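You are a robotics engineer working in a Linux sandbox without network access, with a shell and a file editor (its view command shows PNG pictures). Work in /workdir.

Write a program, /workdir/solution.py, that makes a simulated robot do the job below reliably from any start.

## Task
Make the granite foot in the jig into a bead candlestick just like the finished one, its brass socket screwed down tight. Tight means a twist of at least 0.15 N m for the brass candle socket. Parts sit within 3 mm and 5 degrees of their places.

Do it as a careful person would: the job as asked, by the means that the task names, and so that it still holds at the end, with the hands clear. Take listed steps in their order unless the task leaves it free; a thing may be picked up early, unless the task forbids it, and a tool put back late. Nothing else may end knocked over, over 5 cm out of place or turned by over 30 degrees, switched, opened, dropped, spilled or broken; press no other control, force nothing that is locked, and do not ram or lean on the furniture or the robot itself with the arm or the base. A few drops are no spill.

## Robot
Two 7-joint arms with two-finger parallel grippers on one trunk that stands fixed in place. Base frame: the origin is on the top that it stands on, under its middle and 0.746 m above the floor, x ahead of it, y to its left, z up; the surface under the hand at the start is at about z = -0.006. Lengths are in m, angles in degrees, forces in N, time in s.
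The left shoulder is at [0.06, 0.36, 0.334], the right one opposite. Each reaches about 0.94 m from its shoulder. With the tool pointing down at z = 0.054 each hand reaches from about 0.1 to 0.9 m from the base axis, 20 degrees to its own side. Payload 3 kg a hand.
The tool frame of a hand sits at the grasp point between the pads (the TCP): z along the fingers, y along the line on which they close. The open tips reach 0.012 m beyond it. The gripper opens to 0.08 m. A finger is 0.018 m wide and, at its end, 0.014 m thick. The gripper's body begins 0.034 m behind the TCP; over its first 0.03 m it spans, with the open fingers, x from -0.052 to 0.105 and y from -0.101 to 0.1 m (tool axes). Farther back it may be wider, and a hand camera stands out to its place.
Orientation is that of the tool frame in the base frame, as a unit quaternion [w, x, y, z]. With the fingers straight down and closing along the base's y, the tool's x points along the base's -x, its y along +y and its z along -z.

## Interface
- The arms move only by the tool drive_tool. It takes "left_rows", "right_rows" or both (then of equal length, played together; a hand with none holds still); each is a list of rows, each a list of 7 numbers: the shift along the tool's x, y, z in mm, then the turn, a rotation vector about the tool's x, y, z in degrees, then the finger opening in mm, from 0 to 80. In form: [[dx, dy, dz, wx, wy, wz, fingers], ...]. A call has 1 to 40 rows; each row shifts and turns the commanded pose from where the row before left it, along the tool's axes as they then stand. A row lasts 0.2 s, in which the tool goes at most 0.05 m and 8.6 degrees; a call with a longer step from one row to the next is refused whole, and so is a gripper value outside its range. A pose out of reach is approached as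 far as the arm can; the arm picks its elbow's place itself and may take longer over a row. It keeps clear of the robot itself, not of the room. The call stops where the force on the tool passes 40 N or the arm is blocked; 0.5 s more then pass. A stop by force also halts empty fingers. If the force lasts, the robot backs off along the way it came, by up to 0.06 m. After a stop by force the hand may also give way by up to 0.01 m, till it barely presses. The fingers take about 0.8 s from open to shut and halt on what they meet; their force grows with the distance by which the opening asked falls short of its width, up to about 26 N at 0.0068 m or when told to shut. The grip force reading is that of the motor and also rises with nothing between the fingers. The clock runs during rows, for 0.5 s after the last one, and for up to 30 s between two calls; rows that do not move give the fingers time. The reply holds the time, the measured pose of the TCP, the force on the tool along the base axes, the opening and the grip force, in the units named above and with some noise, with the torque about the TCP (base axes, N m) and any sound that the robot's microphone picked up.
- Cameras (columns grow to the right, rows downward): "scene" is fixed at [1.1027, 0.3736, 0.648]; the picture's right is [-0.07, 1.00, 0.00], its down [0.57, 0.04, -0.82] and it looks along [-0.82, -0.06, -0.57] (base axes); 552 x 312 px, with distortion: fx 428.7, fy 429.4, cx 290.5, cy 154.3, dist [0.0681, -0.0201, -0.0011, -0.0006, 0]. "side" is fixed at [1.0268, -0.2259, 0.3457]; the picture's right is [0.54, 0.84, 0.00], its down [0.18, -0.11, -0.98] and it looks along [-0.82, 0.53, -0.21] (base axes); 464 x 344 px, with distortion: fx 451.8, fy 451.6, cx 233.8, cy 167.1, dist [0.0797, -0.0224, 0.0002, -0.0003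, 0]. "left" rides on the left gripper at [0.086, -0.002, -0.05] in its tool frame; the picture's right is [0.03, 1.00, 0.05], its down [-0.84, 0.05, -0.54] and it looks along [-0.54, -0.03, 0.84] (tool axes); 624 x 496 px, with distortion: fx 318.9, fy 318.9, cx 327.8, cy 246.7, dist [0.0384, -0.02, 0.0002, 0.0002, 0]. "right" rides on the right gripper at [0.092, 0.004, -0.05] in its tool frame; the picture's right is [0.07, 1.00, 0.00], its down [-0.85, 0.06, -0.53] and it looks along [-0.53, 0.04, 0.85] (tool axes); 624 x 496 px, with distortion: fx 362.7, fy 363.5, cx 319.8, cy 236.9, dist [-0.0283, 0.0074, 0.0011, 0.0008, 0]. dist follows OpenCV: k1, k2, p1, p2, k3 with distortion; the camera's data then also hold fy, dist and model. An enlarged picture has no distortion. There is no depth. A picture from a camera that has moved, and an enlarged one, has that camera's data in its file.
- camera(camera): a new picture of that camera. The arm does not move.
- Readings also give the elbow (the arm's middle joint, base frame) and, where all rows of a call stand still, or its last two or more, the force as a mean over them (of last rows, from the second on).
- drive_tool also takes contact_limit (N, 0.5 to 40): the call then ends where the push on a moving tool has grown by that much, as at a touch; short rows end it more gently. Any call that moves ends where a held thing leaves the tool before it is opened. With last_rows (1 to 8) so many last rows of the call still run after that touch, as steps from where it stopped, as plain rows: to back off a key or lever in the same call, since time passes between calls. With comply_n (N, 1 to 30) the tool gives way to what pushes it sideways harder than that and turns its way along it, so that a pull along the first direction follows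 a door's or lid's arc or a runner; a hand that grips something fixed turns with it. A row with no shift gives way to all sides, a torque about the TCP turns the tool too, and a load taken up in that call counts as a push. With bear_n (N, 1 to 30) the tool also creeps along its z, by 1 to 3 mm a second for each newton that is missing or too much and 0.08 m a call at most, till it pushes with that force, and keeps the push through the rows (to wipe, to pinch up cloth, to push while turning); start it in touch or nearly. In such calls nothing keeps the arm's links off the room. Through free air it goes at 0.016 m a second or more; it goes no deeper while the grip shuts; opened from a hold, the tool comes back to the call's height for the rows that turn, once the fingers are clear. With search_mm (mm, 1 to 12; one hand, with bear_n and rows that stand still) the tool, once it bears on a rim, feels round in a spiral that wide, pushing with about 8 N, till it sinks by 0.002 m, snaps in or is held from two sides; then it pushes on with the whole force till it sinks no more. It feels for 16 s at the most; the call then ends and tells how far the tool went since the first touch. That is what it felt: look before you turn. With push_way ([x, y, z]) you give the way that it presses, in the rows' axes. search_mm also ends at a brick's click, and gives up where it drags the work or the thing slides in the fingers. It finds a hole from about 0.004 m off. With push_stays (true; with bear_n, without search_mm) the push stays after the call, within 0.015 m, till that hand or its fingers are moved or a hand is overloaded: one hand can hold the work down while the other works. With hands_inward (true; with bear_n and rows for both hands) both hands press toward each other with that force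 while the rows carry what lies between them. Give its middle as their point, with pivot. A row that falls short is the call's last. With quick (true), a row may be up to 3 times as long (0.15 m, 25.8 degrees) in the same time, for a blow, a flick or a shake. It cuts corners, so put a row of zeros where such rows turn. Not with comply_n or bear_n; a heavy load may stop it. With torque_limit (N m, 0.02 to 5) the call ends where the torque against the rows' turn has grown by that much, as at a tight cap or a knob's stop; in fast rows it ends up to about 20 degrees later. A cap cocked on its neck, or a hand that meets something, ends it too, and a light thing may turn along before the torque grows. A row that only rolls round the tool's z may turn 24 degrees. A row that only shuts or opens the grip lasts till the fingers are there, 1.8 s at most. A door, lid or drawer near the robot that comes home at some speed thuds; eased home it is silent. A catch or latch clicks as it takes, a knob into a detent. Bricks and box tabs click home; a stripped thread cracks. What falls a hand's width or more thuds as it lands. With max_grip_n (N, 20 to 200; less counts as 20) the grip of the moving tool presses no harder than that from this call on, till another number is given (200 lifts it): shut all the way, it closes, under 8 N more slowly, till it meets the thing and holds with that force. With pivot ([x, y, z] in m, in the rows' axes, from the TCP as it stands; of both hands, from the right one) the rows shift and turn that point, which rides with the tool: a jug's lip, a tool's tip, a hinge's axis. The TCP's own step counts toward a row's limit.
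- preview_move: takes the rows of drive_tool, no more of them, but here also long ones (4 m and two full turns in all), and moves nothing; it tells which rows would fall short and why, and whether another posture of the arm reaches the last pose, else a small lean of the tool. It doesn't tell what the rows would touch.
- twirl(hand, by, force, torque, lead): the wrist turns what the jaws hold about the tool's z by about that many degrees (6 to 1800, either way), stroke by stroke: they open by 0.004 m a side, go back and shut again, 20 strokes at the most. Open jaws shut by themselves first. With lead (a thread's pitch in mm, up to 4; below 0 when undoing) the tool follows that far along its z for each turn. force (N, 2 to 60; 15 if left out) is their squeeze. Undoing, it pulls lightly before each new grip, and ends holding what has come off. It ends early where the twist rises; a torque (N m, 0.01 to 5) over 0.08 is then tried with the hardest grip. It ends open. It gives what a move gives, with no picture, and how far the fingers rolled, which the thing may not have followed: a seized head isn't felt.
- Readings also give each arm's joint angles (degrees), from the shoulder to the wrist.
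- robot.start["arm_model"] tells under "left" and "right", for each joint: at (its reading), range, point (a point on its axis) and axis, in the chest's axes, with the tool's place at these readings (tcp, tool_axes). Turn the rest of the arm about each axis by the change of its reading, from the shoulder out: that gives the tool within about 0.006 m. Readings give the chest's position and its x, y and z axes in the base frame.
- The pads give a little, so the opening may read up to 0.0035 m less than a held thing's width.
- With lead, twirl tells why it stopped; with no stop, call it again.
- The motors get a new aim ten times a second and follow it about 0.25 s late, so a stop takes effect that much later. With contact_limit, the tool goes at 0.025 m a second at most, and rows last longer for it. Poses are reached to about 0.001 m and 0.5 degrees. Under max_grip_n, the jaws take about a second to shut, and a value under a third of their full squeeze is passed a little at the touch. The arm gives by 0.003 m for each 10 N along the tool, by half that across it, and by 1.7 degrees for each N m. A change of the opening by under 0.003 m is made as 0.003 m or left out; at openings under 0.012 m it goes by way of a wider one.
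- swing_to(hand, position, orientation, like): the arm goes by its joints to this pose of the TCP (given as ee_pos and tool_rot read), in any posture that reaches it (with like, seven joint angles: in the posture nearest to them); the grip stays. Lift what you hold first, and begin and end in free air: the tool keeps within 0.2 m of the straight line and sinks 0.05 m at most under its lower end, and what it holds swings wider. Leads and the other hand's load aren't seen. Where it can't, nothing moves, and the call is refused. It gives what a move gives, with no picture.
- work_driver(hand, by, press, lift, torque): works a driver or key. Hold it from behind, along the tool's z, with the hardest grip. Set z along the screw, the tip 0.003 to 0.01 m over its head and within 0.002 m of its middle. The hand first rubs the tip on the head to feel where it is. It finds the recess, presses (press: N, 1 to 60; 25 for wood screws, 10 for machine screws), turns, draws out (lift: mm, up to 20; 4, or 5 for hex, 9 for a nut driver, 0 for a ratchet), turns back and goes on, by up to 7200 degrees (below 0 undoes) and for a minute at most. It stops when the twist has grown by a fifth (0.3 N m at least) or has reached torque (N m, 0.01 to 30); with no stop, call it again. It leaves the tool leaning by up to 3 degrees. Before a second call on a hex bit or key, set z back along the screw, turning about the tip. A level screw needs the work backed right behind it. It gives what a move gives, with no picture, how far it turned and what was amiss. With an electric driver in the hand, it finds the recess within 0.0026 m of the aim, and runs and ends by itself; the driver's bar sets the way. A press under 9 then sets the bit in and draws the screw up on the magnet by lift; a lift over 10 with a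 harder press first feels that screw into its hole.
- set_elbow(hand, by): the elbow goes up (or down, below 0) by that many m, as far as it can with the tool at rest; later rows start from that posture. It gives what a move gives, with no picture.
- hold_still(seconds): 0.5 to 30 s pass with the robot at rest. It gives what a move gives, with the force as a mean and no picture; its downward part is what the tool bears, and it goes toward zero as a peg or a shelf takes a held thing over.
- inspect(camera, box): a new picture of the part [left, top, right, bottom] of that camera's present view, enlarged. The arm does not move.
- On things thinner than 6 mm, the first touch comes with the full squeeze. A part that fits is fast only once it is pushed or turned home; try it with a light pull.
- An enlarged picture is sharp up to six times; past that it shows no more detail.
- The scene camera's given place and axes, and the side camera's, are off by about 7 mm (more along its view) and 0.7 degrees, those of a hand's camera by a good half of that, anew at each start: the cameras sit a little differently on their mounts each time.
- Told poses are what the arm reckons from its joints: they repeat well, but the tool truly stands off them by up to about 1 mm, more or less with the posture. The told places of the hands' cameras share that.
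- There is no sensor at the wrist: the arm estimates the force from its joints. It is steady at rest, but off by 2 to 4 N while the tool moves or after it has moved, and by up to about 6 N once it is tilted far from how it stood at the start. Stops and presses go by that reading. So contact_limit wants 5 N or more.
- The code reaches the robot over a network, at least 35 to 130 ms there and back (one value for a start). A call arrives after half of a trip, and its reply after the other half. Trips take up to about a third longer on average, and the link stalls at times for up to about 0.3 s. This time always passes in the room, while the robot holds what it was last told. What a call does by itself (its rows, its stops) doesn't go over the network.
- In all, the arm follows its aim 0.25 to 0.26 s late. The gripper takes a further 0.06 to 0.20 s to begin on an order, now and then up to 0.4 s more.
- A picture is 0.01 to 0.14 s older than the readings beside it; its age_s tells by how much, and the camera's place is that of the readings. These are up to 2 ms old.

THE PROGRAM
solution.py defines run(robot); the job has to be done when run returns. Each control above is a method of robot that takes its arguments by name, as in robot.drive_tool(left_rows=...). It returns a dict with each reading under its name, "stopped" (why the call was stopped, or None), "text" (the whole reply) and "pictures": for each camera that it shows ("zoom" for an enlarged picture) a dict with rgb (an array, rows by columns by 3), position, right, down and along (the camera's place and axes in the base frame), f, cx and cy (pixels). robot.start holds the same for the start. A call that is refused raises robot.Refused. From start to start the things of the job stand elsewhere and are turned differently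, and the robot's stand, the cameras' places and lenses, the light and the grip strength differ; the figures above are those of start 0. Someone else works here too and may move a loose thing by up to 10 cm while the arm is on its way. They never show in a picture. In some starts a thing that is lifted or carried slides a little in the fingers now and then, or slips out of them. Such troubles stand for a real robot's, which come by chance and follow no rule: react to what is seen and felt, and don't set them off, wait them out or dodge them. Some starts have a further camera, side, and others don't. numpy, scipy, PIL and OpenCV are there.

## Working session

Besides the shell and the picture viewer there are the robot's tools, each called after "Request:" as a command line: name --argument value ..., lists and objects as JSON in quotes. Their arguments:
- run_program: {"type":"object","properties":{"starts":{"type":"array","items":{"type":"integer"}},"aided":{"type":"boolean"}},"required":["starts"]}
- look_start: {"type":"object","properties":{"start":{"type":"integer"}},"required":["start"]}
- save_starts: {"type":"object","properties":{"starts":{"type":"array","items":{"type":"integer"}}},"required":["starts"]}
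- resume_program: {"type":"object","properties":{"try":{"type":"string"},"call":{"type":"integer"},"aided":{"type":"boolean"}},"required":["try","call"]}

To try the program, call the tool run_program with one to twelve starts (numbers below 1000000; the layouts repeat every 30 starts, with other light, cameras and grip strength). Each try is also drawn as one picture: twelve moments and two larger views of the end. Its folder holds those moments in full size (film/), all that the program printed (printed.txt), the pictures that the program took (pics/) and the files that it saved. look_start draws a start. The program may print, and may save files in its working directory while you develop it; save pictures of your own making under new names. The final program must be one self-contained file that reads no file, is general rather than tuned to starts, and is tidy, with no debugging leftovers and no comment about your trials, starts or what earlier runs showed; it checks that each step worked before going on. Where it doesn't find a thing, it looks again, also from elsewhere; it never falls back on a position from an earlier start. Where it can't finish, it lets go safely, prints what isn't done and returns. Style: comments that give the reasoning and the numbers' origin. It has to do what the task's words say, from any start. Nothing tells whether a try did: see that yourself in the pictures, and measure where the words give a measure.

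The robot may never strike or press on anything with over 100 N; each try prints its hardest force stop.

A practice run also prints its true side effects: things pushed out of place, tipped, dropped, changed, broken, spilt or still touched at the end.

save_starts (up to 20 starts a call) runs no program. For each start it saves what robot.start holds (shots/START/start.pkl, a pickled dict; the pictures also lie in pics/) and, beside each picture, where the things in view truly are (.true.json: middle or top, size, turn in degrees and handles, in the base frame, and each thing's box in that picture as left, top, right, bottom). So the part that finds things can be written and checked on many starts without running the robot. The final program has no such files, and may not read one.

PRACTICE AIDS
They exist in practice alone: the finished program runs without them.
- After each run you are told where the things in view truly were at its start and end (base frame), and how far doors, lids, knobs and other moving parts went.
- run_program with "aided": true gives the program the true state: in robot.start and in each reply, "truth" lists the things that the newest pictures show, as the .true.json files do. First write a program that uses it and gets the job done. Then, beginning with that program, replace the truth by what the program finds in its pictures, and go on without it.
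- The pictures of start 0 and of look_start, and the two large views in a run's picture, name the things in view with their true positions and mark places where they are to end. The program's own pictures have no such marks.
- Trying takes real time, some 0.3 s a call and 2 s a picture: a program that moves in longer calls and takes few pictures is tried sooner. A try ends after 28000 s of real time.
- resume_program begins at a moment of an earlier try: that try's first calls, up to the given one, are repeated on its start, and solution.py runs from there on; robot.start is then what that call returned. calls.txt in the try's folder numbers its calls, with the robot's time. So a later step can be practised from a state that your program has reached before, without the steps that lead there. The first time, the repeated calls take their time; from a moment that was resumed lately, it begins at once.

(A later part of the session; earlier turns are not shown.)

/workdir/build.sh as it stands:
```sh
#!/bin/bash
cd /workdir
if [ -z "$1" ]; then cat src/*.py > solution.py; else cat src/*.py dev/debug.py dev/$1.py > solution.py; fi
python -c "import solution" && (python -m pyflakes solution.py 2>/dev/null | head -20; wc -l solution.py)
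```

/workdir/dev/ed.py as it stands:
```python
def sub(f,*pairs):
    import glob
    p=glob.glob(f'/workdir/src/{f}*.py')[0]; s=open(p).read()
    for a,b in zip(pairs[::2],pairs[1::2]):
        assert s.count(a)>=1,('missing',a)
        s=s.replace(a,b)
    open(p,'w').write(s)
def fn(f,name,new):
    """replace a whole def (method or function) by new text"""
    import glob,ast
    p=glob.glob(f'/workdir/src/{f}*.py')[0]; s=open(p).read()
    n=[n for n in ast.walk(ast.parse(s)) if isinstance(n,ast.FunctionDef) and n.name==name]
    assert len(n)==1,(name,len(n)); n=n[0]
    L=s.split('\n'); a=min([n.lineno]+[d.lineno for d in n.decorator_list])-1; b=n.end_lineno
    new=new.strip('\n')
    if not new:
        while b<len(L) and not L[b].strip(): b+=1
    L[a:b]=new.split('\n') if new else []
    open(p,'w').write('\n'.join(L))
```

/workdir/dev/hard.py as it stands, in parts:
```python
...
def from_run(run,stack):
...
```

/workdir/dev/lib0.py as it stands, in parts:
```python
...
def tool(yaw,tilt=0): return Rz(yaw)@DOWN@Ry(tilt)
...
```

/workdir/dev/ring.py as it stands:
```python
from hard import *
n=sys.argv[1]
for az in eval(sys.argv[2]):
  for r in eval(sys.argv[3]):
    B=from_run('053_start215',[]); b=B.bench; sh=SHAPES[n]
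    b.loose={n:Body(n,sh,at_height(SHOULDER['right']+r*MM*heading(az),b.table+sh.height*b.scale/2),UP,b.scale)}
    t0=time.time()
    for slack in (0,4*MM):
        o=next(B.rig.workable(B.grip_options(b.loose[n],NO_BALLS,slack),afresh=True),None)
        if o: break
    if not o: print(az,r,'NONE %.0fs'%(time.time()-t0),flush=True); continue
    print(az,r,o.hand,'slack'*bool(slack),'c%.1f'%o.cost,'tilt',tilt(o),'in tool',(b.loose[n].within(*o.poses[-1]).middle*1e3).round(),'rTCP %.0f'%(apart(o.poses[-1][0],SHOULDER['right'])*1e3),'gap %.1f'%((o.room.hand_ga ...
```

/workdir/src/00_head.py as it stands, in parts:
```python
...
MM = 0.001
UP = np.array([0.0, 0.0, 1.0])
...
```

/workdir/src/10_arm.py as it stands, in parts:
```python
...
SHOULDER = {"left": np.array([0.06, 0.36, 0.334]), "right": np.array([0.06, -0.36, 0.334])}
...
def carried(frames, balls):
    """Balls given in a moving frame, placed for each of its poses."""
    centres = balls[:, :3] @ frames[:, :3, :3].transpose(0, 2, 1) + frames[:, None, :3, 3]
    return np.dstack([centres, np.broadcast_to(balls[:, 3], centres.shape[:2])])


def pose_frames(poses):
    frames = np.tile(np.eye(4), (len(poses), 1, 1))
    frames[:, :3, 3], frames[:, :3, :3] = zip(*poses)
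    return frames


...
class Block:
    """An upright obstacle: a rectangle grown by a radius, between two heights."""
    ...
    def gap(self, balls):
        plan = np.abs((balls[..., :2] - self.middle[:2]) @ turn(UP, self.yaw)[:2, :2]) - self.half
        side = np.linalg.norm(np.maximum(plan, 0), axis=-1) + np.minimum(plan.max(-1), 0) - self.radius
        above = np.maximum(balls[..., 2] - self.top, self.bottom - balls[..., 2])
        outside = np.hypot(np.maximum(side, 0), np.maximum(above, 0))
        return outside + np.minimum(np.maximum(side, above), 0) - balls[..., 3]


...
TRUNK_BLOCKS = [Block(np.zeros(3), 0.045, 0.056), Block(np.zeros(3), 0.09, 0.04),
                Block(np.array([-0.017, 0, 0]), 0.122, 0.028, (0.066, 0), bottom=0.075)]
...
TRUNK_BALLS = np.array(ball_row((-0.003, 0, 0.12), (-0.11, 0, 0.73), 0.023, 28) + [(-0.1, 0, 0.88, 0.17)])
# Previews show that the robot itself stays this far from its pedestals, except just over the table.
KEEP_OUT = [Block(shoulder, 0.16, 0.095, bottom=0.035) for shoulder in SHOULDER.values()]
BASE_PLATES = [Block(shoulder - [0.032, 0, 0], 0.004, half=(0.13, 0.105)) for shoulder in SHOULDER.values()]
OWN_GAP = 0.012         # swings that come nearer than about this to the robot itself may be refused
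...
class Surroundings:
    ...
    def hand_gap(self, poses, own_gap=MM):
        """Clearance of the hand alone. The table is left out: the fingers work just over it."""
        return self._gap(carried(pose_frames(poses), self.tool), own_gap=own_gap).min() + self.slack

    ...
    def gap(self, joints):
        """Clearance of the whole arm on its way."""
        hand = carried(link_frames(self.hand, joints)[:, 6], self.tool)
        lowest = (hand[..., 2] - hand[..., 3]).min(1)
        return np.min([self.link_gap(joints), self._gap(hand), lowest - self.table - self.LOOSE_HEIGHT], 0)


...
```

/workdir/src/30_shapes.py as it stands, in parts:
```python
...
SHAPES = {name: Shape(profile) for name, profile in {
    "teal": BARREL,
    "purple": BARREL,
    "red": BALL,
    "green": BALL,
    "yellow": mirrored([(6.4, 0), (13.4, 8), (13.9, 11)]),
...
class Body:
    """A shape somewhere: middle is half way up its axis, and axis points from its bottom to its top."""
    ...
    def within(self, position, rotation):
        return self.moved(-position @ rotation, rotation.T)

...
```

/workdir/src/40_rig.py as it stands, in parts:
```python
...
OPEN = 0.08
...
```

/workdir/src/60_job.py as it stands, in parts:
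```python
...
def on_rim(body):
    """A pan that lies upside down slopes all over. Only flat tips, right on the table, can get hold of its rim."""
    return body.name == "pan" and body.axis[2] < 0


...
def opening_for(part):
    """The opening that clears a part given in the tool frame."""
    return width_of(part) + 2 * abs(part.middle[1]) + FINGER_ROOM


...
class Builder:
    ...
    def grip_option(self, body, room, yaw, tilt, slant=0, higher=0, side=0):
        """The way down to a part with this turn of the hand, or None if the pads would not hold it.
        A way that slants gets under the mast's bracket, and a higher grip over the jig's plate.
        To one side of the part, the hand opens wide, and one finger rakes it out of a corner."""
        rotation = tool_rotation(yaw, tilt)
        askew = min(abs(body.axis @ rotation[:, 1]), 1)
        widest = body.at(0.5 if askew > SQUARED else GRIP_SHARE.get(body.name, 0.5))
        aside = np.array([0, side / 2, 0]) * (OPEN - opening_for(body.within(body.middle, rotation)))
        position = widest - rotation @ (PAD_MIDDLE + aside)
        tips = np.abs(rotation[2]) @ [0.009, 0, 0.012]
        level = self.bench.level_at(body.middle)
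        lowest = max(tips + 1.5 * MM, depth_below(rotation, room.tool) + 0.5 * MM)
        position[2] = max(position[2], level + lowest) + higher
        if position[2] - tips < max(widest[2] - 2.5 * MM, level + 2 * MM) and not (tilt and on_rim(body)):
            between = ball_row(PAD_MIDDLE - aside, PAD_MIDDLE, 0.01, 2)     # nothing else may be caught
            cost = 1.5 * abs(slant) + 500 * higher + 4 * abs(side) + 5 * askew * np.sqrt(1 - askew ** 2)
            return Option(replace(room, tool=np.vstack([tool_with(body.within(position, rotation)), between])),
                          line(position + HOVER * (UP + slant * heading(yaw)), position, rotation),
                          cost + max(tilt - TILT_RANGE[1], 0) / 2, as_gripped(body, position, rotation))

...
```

Request:
resume_program --try "052_start215" --call 207 --aided true

```text
start 215: the program ran to its end; ended at 551 s after 77 calls; force stops 0; side effects: none; picture: runs/057_start215/film.png
truly, at the start (base frame, m): teal clay bead middle [0.339, -0.428, 0.006], turned 91.0 degrees; cream clay bead middle [0.318, -0.337, 0.003], turned 48.0 degrees; red clay bead middle [0.604, -0.156, 0.008], turned 114.0 degrees; yellow clay bead middle [0.234, -0.289, 0.004], turned 27.0 degrees; blue clay bead middle [0.221, -0.191, 0.004], turned -14.0 degrees; enamel drip pan middle [0.432, -0.056, -0.001], turned 94.0 degrees; brass candle socket middle [0.266, -0.174, 0.007], turned 141.0 degrees; finished candlestick middle [0.492, -0.491, 0.083], turned 180.0 degrees; sample sign middle [0.399, -0.536, 0.011], turned 126.0 degrees; granite foot middle [0.401, -0.248, 0.08], turned 142.0 degrees; green clay bead middle [0.549, -0.318, 0.008], turned 148.0 degrees;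 purple clay bead middle [0.655, -0.391, 0.006], turned 125.0 degrees
truly, at the end (base frame, m): teal clay bead middle [0.401, -0.248, 0.041], turned 63.0 degrees; cream clay bead middle [0.401, -0.248, 0.064], turned 93.0 degrees; red clay bead middle [0.402, -0.248, 0.088], turned 44.0 degrees; yellow clay bead middle [0.147, -0.311, 0.004], turned 28.0 degrees; blue clay bead middle [0.221, -0.191, 0.004], turned -14.0 degrees; enamel drip pan middle [0.432, -0.056, -0.001], turned 94.0 degrees; brass candle socket middle [0.266, -0.174, 0.007], turned 141.0 degrees
Setback: could not get into place to grip the yellow part: the arm would not get through.
Setback: could not get into place to grip the yellow part: the arm would not get through.
Setback: could not get into place to grip the yellow part: the arm would not get through.
Setback: could not get into place to grip the yellow part: the arm would not get through.
Setback: could not get into place to grip the yellow part: the arm would not get through.
Traceback (most recent call last):
  File "solution.py", line 2327, in _run
    try: exec(cfg['do'],{**globals(),**locals()})
         ~~~~^^^^^^^^^^^^^^^^^^^^^^^^^^^^^^^^^^^^
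  File "<string>", line 1, in <module>
  File "solution.py", line 2250, in wrapped
    r=old(*a,**k)
  File "solution.py", line 2091, in add
    raise GivenUp(f"the {name} part could not be put on")
<run_path>.GivenUp: the yellow part could not be put on
real 287 cpu 153 551/37
```

```bash
cd /workdir && grep "!!\|went" runs/057_start215/trace.txt | cut -c1-400 | head -24; grep "yellow at" runs/057_start215/trace.txt | grep "found 0.[5-9]" | tail -3 | cut -c1-200
```

```text
345/2 went look down left cost 0.3 tilt 33 30 [52. 27. -5. 64. 34. 96. 79.] gap 45.0 
368/12 went look down right cost 11.0 tilt 33 0 [  3. -49.   3. 158.   5. 104.   4.] gap 45.0 
368/17 !! go<pick could not get into place to grip the yellow part: no posture is clear
399/17 !! cannot follow right [  3.  11.   4. 158.  12.  67.   4.] goal [  1.  11.   6. 158.  12.  66.   4.] linkgap 10.3 own -0.5 6 right hand would fall short: row 5, 6 (row 5: the arm would meet the robot's body; short by 0.015 m and 0.0 degrees; no clear posture reaches the last pose from here; it does with the tool turned by [-8.0, 1.0, 12.0] degrees about the base axes)
399/17 !! go<pick could not get into place to grip the yellow part: the arm would not get through
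402/17 went look down right cost 10.5 tilt 33 30 [ 24. -46.   3. 156.  -1. 102.  -5.] gap 45.0 
402/22 !! go<pick could not get into place to grip the yellow part: no posture is clear
434/22 !! cannot follow right [ 34.  12. -25. 158.  19.  68.  -2.] goal [ 37.  12. -27. 158.  19.  68.  -2.] linkgap 10.8 own -0.2 5 right hand would fall short: row 4, 5 (row 4: the arm would meet the robot's body; short by 0.012 m and 0.0 degrees; no clear posture reaches the last pose from here; it does with the tool turned by [-8.0, 1.0, 12.0] degrees about the base axes)
434/22 !! go<pick could not get into place to grip the yellow part: the arm would not get through
438/22 went look down right cost 10.5 tilt 33 30 [ 29. -46.  -1. 156.  -2. 102.  -2.] gap 45.0 
438/27 !! go<pick could not get into place to grip the yellow part: no posture is clear
468/27 !! cannot follow right [-29.  12.  34. 160.   6.  65.  10.] goal [-31.  13.  36. 160.   6.  65.  10.] linkgap 10.6 own -0.1 5 right hand would fall short: row 4, 5 (row 4: the arm would meet the robot's body; short by 0.013 m and 0.0 degrees; no clear posture reaches the last pose from here; it does with the tool turned by [-8.0, 1.0, 12.0] degrees about the base axes)
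468/27 !! go<pick could not get into place to grip the yellow part: the arm would not get through
471/27 went look down right cost 0.7 tilt 33 30 [ 24. -46.   3. 156.  -1. 102.  -5.] gap 45.0 
471/32 !! go<pick could not get into place to grip the yellow part: no posture is clear
503/32 !! cannot follow right [ 67.  20. -55. 157.  29.  73. -11.] goal [ 68.  20. -56. 157.  29.  73. -11.] linkgap 12.2 own -0.4 6 right hand would fall short: row 5, 6 (row 5: the arm would meet the robot's body; short by 0.015 m and 0.0 degrees; no clear posture reaches the last pose from here; it does with the tool turned by [-4.0, 11.0, 9.0] degrees about the base axes)
503/32 !! go<pick could not get into place to grip the yellow part: the arm would not get through
507/32 went look down right cost 10.7 tilt 33 30 [ 29. -46.  -1. 156.  -2. 102.  -2.] gap 45.0 
507/37 !! go<pick could not get into place to grip the yellow part: no posture is clear
538/37 !! cannot follow right [-61.  24.  60. 159.  -9.  66.  23.] goal [-64.  26.  61. 158. -11.  66.  25.] linkgap 11.0 own -0.2 6 right hand would fall short: row 5, 6 (row 5: the arm would meet the robot's body; short by 0.016 m and 0.0 degrees; no clear posture reaches the last pose from here; it does with the tool turned by [-8.0, 1.0, 12.0] degrees about the base axes)
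541/37 !! cannot follow right [-82.  51.  70. 159. -36.  76.  47.] goal [-83.  54.  70. 159. -38.  78.  49.] linkgap 5.4 own -2.0 5 right hand would fall short: row 4, 5 (row 4: the arm would meet the robot's body; short by 0.018 m and 0.0 degrees; no clear posture reaches the last pose from here; it does with the tool turned by [-8.0, 1.0, 12.0] degrees about the base axes)
541/37 !! go<pick could not get into place to grip the yellow part: the arm would not get through
438/27 fit locate<fit_resting [26] found 0.80 yellow at [ 147.7 -311.2    6.3] axis [-0.  0.  1.] s 0.988 err [ 0.7 -0.2  2.3]
471/32 fit locate<fit_resting [31] found 0.79 yellow at [ 147.6 -311.1    6.3] axis [-0. -0.  1.] s 0.989 err [ 0.6 -0.1  2.3]
507/37 fit locate<fit_resting [36] found 0.80 yellow at [ 147.6 -311.2    6.3] axis [-0. -0.  1.] s 0.988 err [ 0.6 -0.2  2.3]
```

```bash
cd /workdir/dev && grep "foot scale" ../runs/053_start215/trace.txt | cut -c1-260; cat > e.py <<'EOF'
from ed import *
sub('10', '''# Previews show that the robot itself stays this far from its pedestals, except just over the table.
KEEP_OUT = [Block(shoulder, 0.16, 0.095, bottom=0.035) for shoulder in SHOULDER.values()]
''', '''# preview_move shows how far the robot itself stays from its pedestals, except just over the table:
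# 104 mm with the fingers and the hand's body, and 95 mm with the camera, which rides higher.
KEEP_OUT = [Block(shoulder, top, radius, bottom=0.035)
            for shoulder in SHOULDER.values() for top, radius in ((0.065, 0.104), (0.16, 0.095))]
''')
sub('60', '''        if position[2] - tips < max(widest[2] - 2.5 * MM, level + 2 * MM) and not (tilt and on_rim(body)):
''', '''        overlap = 0 if side else 2.5 * MM       # if a rake fails to hold the part, it has still moved it
        if position[2] - tips < max(widest[2] - overlap, level + 2 * MM) and not (tilt and on_rim(body)):
''')
EOF
PYTHONPATH=. python e.py
(python ring.py yellow "[30]" "[96,100,104,110,118,125,135]" > o1.txt 2>&1 &  python ring.py red "[30,80]" "[96,100,105,120]" > o2.txt 2>&1; wait); cat o1.txt o2.txt
```

```text
76/44 foot scale 0.981 table -0.0045 yaw 50 {'name': 'granite foot', 'centre': [0.401, -0.248, 0.08], 'size': [0.071, 0.071, 0.155], 'yaw': 142.0, 'tilt': 0, 'foot_top_z': [0.002, 0.157]}
30 96 NONE 19s
30 100 right slack c16.3 tilt 60 in tool [-8. 20. 10.] rTCP 109 gap 0.8 [ 35  14  -3 154  -4  72  -2] 19s
30 104 left slack c12.6 tilt 60 in tool [ -9. -20.  10.] rTCP 111 gap 3.1 [ 60  42   7 104  71  60  40] 19s
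30 110 left slack c10.2 tilt 52 in tool [-2. 20.  6.] rTCP 126 gap 1.9 [ 69  33   5 118 112  32  34] 20s
30 118 right  c7.8 tilt 56 in tool [-4.  0.  8.] rTCP 122 gap 5.4 [ 47  11   1 158 -10  67  -2] 6s
30 125 right  c5.5 tilt 52 in tool [-2.  0.  6.] rTCP 128 gap 4.8 [ 42   5   6 168 -15  60  -2] 6s
30 135 right  c3.6 tilt 52 in tool [-2.  0.  7.] rTCP 139 gap 14.8 [ 40   7   7 163 -14  62  -2] 7s
30 96 NONE 19s
30 100 left slack c18.4 tilt 60 in tool [-8. 18.  9.] rTCP 108 gap 0.3 [ 46  44  22 105  69  48  43] 19s
30 105 right slack c12.8 tilt 60 in tool [ -6. -18.   9.] rTCP 112 gap 2.1 [ 30  10   1 160   4  69   1] 19s
30 120 right  c6.2 tilt 56 in tool [-1.  0.  6.] rTCP 124 gap 8.0 [ 45  10  -5 160  -5  66  -2] 7s
80 96 NONE 19s
80 100 right slack c19.9 tilt 60 in tool [ -5. -18.   8.] rTCP 109 gap -0.0 [ -1  21  71 155 -11  80  19] 19s
80 105 right slack c14.5 tilt 60 in tool [ -5. -18.   8.] rTCP 114 gap 4.3 [  0  21  69 154 -10  80  19] 19s
80 120 right  c6.9 tilt 56 in tool [-2.  0.  6.] rTCP 124 gap 7.6 [ 71  10  -5 160   9  66   1] 6s
```

```bash
cd /workdir && ./build.sh res && python - <<'EOF'
import glob,re,numpy as np
E=[]
for f in sorted(glob.glob('/workdir/runs/05[0-3]_*/trace.txt')):
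    for l in open(f):
        if 'foot scale' in l and '{' in l:
            w=l.split(); d=eval(l[l.index('{'):]); sc=d['size'][2]/0.1573
            E.append((float(w[5])-(d['foot_top_z'][0]-0.009*sc))*1e3)
print(np.round(sorted(E),1))
EOF
```

```text
2333 solution.py
[-0.9 -0.9 -0.9 -0.8 -0.8 -0.7 -0.4 -0.2 -0.2 -0.2 -0.2  0.1  0.1  0.1
  0.2  0.4  0.4  0.5  0.6  0.9  1.   1.1  1.2  1.8  2.4]
```

Request:
resume_program --try "052_start215" --call 207 --aided true

```text
start 215: the program ran to its end; ended at 597 s after 85 calls; force stops 0; side effects: none; picture: runs/058_start215/film.png
truly, at the start (base frame, m): teal clay bead middle [0.339, -0.428, 0.006], turned 91.0 degrees; cream clay bead middle [0.318, -0.337, 0.003], turned 48.0 degrees; red clay bead middle [0.604, -0.156, 0.008], turned 114.0 degrees; yellow clay bead middle [0.234, -0.289, 0.004], turned 27.0 degrees; blue clay bead middle [0.221, -0.191, 0.004], turned -14.0 degrees; enamel drip pan middle [0.432, -0.056, -0.001], turned 94.0 degrees; brass candle socket middle [0.266, -0.174, 0.007], turned 141.0 degrees; finished candlestick middle [0.492, -0.491, 0.083], turned 180.0 degrees; sample sign middle [0.399, -0.536, 0.011], turned 126.0 degrees; granite foot middle [0.401, -0.248, 0.08], turned 142.0 degrees; green clay bead middle [0.549, -0.318, 0.008], turned 148.0 degrees; purple clay bead middle [0.655, -0.391, 0.006], turned 125.0 degrees
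truly, at the end (base frame, m): teal clay bead middle [0.401, -0.248, 0.041], turned 63.0 degrees; cream clay bead middle [0.401, -0.248, 0.064], turned 93.0 degrees; red clay bead middle [0.402, -0.248, 0.088], turned 44.0 degrees; yellow clay bead middle [0.147, -0.311, 0.004], turned 28.0 degrees; blue clay bead middle [0.221, -0.191, 0.004], turned -14.0 degrees; enamel drip pan middle [0.432, -0.056, -0.001], turned 94.0 degrees; brass candle socket middle [0.266, -0.174, 0.007], turned 141.0 degrees
Setback: could not get into place to grip the yellow part: no posture is clear.
Setback: could not get into place to grip the yellow part: no posture is clear.
Setback: could not get into place to grip the yellow part: the arm would not get through.
Setback: could not get into place to grip the yellow part: the arm would not get through.
Setback: could not get into place to grip the yellow part: the arm would not get through.
Traceback (most recent call last):
  File "solution.py", line 2330, in _run
    try: exec(cfg['do'],{**globals(),**locals()})
         ~~~~^^^^^^^^^^^^^^^^^^^^^^^^^^^^^^^^^^^^
  File "<string>", line 1, in <module>
  File "solution.py", line 2253, in wrapped
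    r=old(*a,**k)
  File "solution.py", line 2094, in add
    raise GivenUp(f"the {name} part could not be put on")
<run_path>.GivenUp: the yellow part could not be put on
real 324 cpu 158 596/37
```

```bash
cd /workdir && grep "cannot follow" runs/058_start215/trace.txt | cut -c1-400 | head -8; cd dev; cat > best.py <<'EOF'
from hard import *
from scipy.optimize import differential_evolution
B=from_run('053_start215',[]); b=B.bench; n='yellow'; sh=SHAPES[n]
body=Body(n,sh,np.array([.1476,-.3112,b.table+sh.height*b.scale/2]),UP,b.scale); b.loose={n:body}
room=b.room('left',without=n)
for tilt_ in (56,58,60):
  for side in (0,-1,1):
    R=[]
    for yaw in range(-10,71,2):
      for slant in (-0.4,-0.8,-1.2):
        o=B.grip_option(body,room,yaw,tilt_,slant,0,side)
        if o: R.append((round(o.room.hand_gap(o.poses)*1e3,1),yaw,slant,o))
    if R:
        g,yaw,slant,o=max(R,key=lambda r:r[0]); balls=carried(pose_frames(o.poses),o.room.tool)
        print(tilt_,side,g,yaw,slant,[(round(k.gap(balls).min()*1e3,1),tuple((o.room.tool[k.gap(balls).min(0).argmin()]*1e3).round().astype(int).tolist())) for k in TRUNK_BLOCKS[6:7]+KEEP_OUT[2:]])
EOF
python best.py
```

```text
481/27 !! cannot follow left [ 40.  47.  29. 103.  62.  46.  46.] goal [ 41.  47.  29. 103.  62.  45.  46.] linkgap 14.0 own 0.7 5 left hand would fall short: row 4 (row 4: the arm would meet the robot's body; short by 0.003 m and 0.0 degrees; no clear posture reaches the last pose from here; it does with the tool turned by [-11.0, 5.0, 9.0] degrees about the base axes)
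500/27 !! cannot follow right [ 18.  11.  11. 160.  -8.  70.   1.] goal [ 18.  11.  12. 160.  -8.  70.   1.] linkgap 12.5 own -1.9 4 right hand would fall short: row 3, 4 (row 3: the arm would meet the robot's body; short by 0.009 m and 0.0 degrees; no clear posture reaches the last pose from here; it does with the tool turned by [-11.0, 5.0, 9.0] degrees about the base axes)
535/32 !! cannot follow right [ 51.  14. -13. 155.  -4.  71.  -4.] goal [ 53.  14. -15. 155.  -4.  71.  -5.] linkgap 30.5 own -1.1 5 right hand would fall short: row 4, 5 (row 4: the arm would meet the robot's body; short by 0.005 m and 0.0 degrees; no clear posture reaches the last pose from here; it does with the tool turned by [-11.0, 4.0, 9.0] degrees about the base axes)
584/37 !! cannot follow left [ 71.  43.  -9. 102.  84.  64.  40.] goal [ 74.  43. -13. 102.  86.  66.  40.] linkgap 15.0 own 1.4 6 left hand would fall short: row 6 (row 6: the arm would meet the robot's body; short by 0.004 m and 0.0 degrees; no clear posture reaches the last pose from here; it does with the tool turned by [-11.0, 5.0, 9.0] degrees about the base axes)
56 0 -30.5 22 -0.4 [(np.float64(-4.1), (1, 0, 4, 10)), (np.float64(-21.0), (0, -27, -2, 10)), (np.float64(-30.5), (1, 0, 4, 10))]
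56 -1 -27.4 26 -0.4 [(np.float64(-3.5), (1, 0, 4, 10)), (np.float64(-19.6), (1, 0, 4, 10)), (np.float64(-27.4), (3, -47, 5, 8))]
56 1 -27.2 32 -0.4 [(np.float64(-4.8), (3, 47, 5, 8)), (np.float64(-19.6), (1, 0, 4, 10)), (np.float64(-27.2), (3, 47, 5, 8))]
58 0 -30.5 22 -0.4 [(np.float64(-4.1), (1, 0, 4, 10)), (np.float64(-22.2), (1, 0, 4, 10)), (np.float64(-30.5), (1, 0, 4, 10))]
58 -1 -27.3 26 -0.4 [(np.float64(-3.5), (1, 0, 4, 10)), (np.float64(-22.2), (1, 0, 4, 10)), (np.float64(-27.3), (3, -47, 5, 8))]
58 1 -27.2 32 -0.4 [(np.float64(-4.8), (3, 47, 5, 8)), (np.float64(-22.2), (1, 0, 4, 10)), (np.float64(-27.2), (3, 47, 5, 8))]
60 -1 -27.3 26 -0.4 [(np.float64(-3.5), (1, 0, 4, 10)), (np.float64(-23.1), (1, 0, 4, 10)), (np.float64(-27.3), (3, -47, 5, 8))]
60 1 -27.1 32 -0.4 [(np.float64(-4.5), (3, 47, 5, 8)), (np.float64(-23.2), (1, 0, 4, 10)), (np.float64(-27.1), (3, 47, 5, 8))]
```

```bash
cd /workdir/dev; sed -i 's/(-0.4,-0.8,-1.2)/(0.4,0.8,1.2,1.6)/; s/round(k.gap(balls).min()\*1e3,1)/float(round(k.gap(balls).min()*1e3,1))/' best.py; python best.py
```

```text
56 0 -11.5 22 0.4 [(8.9, (1, 0, 4, 10)), (-2.9, (1, 0, 4, 10)), (-11.5, (100, 0, -71, 24))]
56 -1 -0.8 -4 1.6 [(1.5, (3, -47, 5, 8)), (0.2, (0, -56, -28, 10)), (-0.8, (100, 0, -71, 24))]
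56 1 -2.9 54 0.8 [(-1.9, (3, 47, 5, 8)), (-2.2, (0, 47, -2, 10)), (-2.6, (100, 0, -71, 24))]
58 0 -7.2 22 0.4 [(8.9, (1, 0, 4, 10)), (-5.1, (1, 0, 4, 10)), (-7.2, (100, 0, -71, 24))]
58 -1 -0.6 12 1.2 [(9.0, (3, -47, 5, 8)), (0.7, (3, -47, 5, 8)), (-0.6, (100, 0, -71, 24))]
58 1 -0.2 48 1.2 [(0.8, (3, 47, 5, 8)), (0.5, (3, 47, 5, 8)), (-0.2, (100, 0, -71, 24))]
60 -1 1.0 20 1.2 [(11.5, (1, 0, 4, 10)), (1.0, (3, -47, 5, 8)), (1.5, (100, 0, -71, 24))]
60 1 2.1 42 1.6 [(3.6, (3, 47, 5, 8)), (2.1, (3, 47, 5, 8)), (2.4, (100, 0, -71, 24))]
```

```bash
cd /workdir/dev && cat > e.py <<'EOF'
from ed import *
sub('60', '''        aside = np.array([0, side / 2, 0]) * (OPEN - opening_for(body.within(body.middle, rotation)))
''', '''        spare = OPEN - opening_for(body.within(body.middle, rotation))
        aside = np.array([0, side * spare / 2, abs(side) * 4.5 * MM])
''', '''the hand opens wide, and one finger rakes it out of a corner''', '''the hand opens wide, and one fingertip rakes it out of a corner''')
EOF
PYTHONPATH=. python e.py; python best.py | tail -n 4; cd ..; ./build.sh res
```

```text
58 -1 2.0 16 1.2 [(14.6, (3, -47, 5, 8)), (4.1, (3, -47, 5, 8)), (2.0, (100, 0, -71, 24))]
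58 1 3.3 48 1.6 [(4.5, (3, 47, 5, 8)), (4.6, (3, 47, 5, 8)), (3.3, (100, 0, -71, 24))]
60 -1 4.7 22 1.2 [(14.6, (1, 0, 4, 10)), (5.1, (3, -47, 5, 8)), (4.7, (100, 0, -71, 24))]
60 1 5.2 42 1.6 [(7.4, (3, 47, 5, 8)), (5.2, (3, 47, 5, 8)), (6.1, (100, 0, -71, 24))]
2334 solution.py
```

Request:
resume_program --try "052_start215" --call 207 --aided true

```text
start 215: the program ran to its end; ended at 628 s after 105 calls; force stops 0; side effects: none; picture: runs/059_start215/film.png
truly, at the start (base frame, m): teal clay bead middle [0.339, -0.428, 0.006], turned 91.0 degrees; cream clay bead middle [0.318, -0.337, 0.003], turned 48.0 degrees; red clay bead middle [0.604, -0.156, 0.008], turned 114.0 degrees; yellow clay bead middle [0.234, -0.289, 0.004], turned 27.0 degrees; blue clay bead middle [0.221, -0.191, 0.004], turned -14.0 degrees; enamel drip pan middle [0.432, -0.056, -0.001], turned 94.0 degrees; brass candle socket middle [0.266, -0.174, 0.007], turned 141.0 degrees; finished candlestick middle [0.492, -0.491, 0.083], turned 180.0 degrees; sample sign middle [0.399, -0.536, 0.011], turned 126.0 degrees; granite foot middle [0.401, -0.248, 0.08], turned 142.0 degrees; green clay bead middle [0.549, -0.318, 0.008], turned 148.0 degrees; purple clay bead middle [0.655, -0.391, 0.006], turned 125.0 degrees
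truly, at the end (base frame, m): teal clay bead middle [0.401, -0.248, 0.041], turned 63.0 degrees; cream clay bead middle [0.401, -0.248, 0.064], turned 93.0 degrees; red clay bead middle [0.402, -0.248, 0.088], turned 44.0 degrees; yellow clay bead middle [0.15, -0.335, 0.004], turned 33.0 degrees; blue clay bead middle [0.221, -0.191, 0.004], turned -14.0 degrees; enamel drip pan middle [0.432, -0.056, -0.001], turned 94.0 degrees; brass candle socket middle [0.266, -0.174, 0.007], turned 141.0 degrees
Setback: the hand touched something on its way down to the yellow part.
Setback: the hand touched something on its way down to the yellow part.
Setback: the hand touched something on its way down to the yellow part.
Setback: the fingers shut to 0 mm, which is not the yellow part's width.
Setback: could not get into place to grip the yellow part: no posture is clear.
Traceback (most recent call last):
  File "solution.py", line 2331, in _run
    try: exec(cfg['do'],{**globals(),**locals()})
         ~~~~^^^^^^^^^^^^^^^^^^^^^^^^^^^^^^^^^^^^
  File "<string>", line 1, in <module>
  File "solution.py", line 2254, in wrapped
    r=old(*a,**k)
  File "solution.py", line 2095, in add
    raise GivenUp(f"the {name} part could not be put on")
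<run_path>.GivenUp: the yellow part could not be put on
real 347 cpu 163 628/42
```

```bash
cd /workdir && grep "went grip\|drive_tool\|!! pick\|cannot follow" runs/059_start215/trace.txt | cut -c1-230 | head -30; grep "yellow at" runs/059_start215/trace.txt | grep "found 0.[5-9]" | cut -c1-150 | awk '!s[$1]++' | head -20; ls runs/059_start215/film; cat dev/show.py | head -20
```

```text
410/17 !! cannot follow left [ 34.  47.  42. 112.  77.  22.  40.] goal [ 34.  47.  42. 112.  77.  22.  40.] linkgap 36.5 own -0.0 5 left hand would fall short: row 4 (row 4: the arm would meet the robot's body; short by 0.01 m and
431/17 !! cannot follow right [ 40.  12.   2. 156. -10.  68.  -2.] goal [ 40.  12.   2. 156. -10.  68.  -2.] linkgap 37.0 own -0.1 6 right hand would fall short: row 6 (row 6: the arm would meet the robot's body; short by 0.006 m 
434/17 went grip the yellow part right cost 19.1 tilt 60 False [ 78.  17. -34. 154.   1.  72. -11.] gap 3.5 
435/17   drive_tool fingers<pick at [ 218.7 -259.4   83.7] w 80.0 g 0.0 F [4.7, 2.1, 0.9]    
441/18   drive_tool feel<pick at [ 180.  -304.2   33.8] w 80.0 g 0.0 F [4.6, 2.1, 1.5]    
441/18 !! pick<add the hand touched something on its way down to the yellow part
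479/23 went grip the yellow part right cost 12.8 tilt 60 False [  7.  14.  25. 155. -12.  72.   4.] gap 6.3 
480/23   drive_tool fingers<pick at [ 215.1 -279.8   83.5] w 80.0 g 0.1 F [3.5, 1.4, 0.5]    
485/24   drive_tool feel<pick at [ 177.7 -312.7   32.4] w 80.0 g 0.1 F [3.2, 2.8, 1.5]    
485/24 !! pick<add the hand touched something on its way down to the yellow part
525/29 went grip the yellow part right cost 13.4 tilt 60 False [-29.  20.  53. 160. -12.  70.  16.] gap 6.4 
526/29   drive_tool fingers<pick at [ 181.5 -272.2   83.8] w 80.0 g 0.1 F [5.0, 1.6, 0.2]    
531/30   drive_tool feel<pick at [ 154.4 -284.8   33.9] w 80.0 g 0.1 F [2.9, 2.2, 0.2]    
531/30 !! pick<add the hand touched something on its way down to the yellow part
572/35 went grip the yellow part right cost 13.9 tilt 60 False [ 35.  14.  -3. 153.  -5.  73.  -2.] gap 8.5 
573/35   drive_tool fingers<pick at [ 228.3 -275.1   83.1] w 80.0 g 0.1 F [3.9, 2.1, -0.3]    
579/36   drive_tool feel<pick at [ 167.  -322.8   19.6] w 80.0 g 0.0 F [4.0, 1.6, 1.4]    
583/36   drive_tool fingers<pick at [ 167.  -322.7   19.3] w 0.0 g 22.8 F [3.9, 1.6, 1.2]    
585/36   drive_tool fingers<pick at [ 167.  -322.7   19.2] w 80.0 g 0.1 F [3.9, 1.5, 1.2]    
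585/36 !! pick<add the fingers shut to 0 mm, which is not the yellow part's width
345/9 fit locate<fit_resting [8] found 0.81 yellow at [ 144.6 -311.3    6.3] axis [-0.  0.  1.] s 0.988 err [-2.4 -0.3  2.3]
368/17 fit locate<fit_resting [16] found 0.79 yellow at [ 147.5 -311.8    6.3] axis [-0.  0.  1.] s 0.988 err [ 0.5 -0.8  2.3]
435/18 fit locate<fit_resting [17] found 0.75 yellow at [ 148.3 -310.7    6.3] axis [-0. -0.  1.] s 0.978 err [1.3 0.3 2.3]
446/23 fit locate<fit_resting [22] found 0.81 yellow at [ 147.5 -311.1    6.3] axis [-0. -0.  1.] s 0.989 err [ 0.5 -0.1  2.3]
480/24 fit locate<fit_resting [23] found 0.75 yellow at [ 147.9 -311.2    6.3] axis [-0. -0.  1.] s 0.979 err [ 0.9 -0.2  2.3]
490/29 fit locate<fit_resting [28] found 0.80 yellow at [ 147.5 -311.1    6.3] axis [-0. -0.  1.] s 0.988 err [ 0.5 -0.1  2.3]
526/30 fit locate<fit_resting [29] found 0.80 yellow at [ 147.6 -311.1    6.3] axis [-0.01 -0.01  1.  ] s 0.982 err [ 0.6 -0.1  2.3]
537/35 fit locate<fit_resting [34] found 0.79 yellow at [ 147.4 -311.1    6.3] axis [-0. -0.  1.] s 0.989 err [ 0.4 -0.1  2.3]
573/36 fit locate<fit_resting [35] found 0.75 yellow at [ 148.1 -311.     6.3] axis [-0. -0.  1.] s 0.980 err [1.1 0.  2.3]
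592/42 fit locate<fit_resting [41] found 0.78 yellow at [ 150.8 -334.8    6.3] axis [-0.   -0.01  1.  ] s 0.989 err [0.8 0.2 2.3]
00_341s.png
01_344s.png
02_363s.png
03_399s.png
04_423s.png
05_447s.png
06_447s.png
07_479s.png
08_525s.png
09_571s.png
10_626s.png
11_628s.png
from common import *
src()
D=getlog(sys.argv[1]); L=D['log']
if len(sys.argv)==2:
    print(' '.join(f"{i}:{e['tag']}" for i,e in enumerate(L) if i==0 or e['tag']!=L[i-1]['tag']),len(L)); sys.exit()
sel=eval(sys.argv[2]); n=int(sys.argv[3]); sc=float(sys.argv[4])
ims=[]
for i in sel:
    if i>=len(L): continue
    e=L[i]; v=View(pic(e),e['err'] if e['err'] is not None else (0,)*6); k=sc*624/v.size[0]
    im=cv2.resize(v.rgb,None,fx=k,fy=k,interpolation=cv2.INTER_AREA)
    fits=[f for f in D.get('fits',[]) if i in f[0]]
    if fits and len(sys.argv)<6:
        _,name,prof,m,a,s,f=max(fits,key=lambda f:f[-1])
        dots(im,(v.project(Body(name,Shape(prof/MM),m,a,s).outline(v)[0])+.5)*k-.5,r=0.8)
    ims.append(label(im,f"{i} {e['tag']}"))
save('log.png',grid(ims,n))
```

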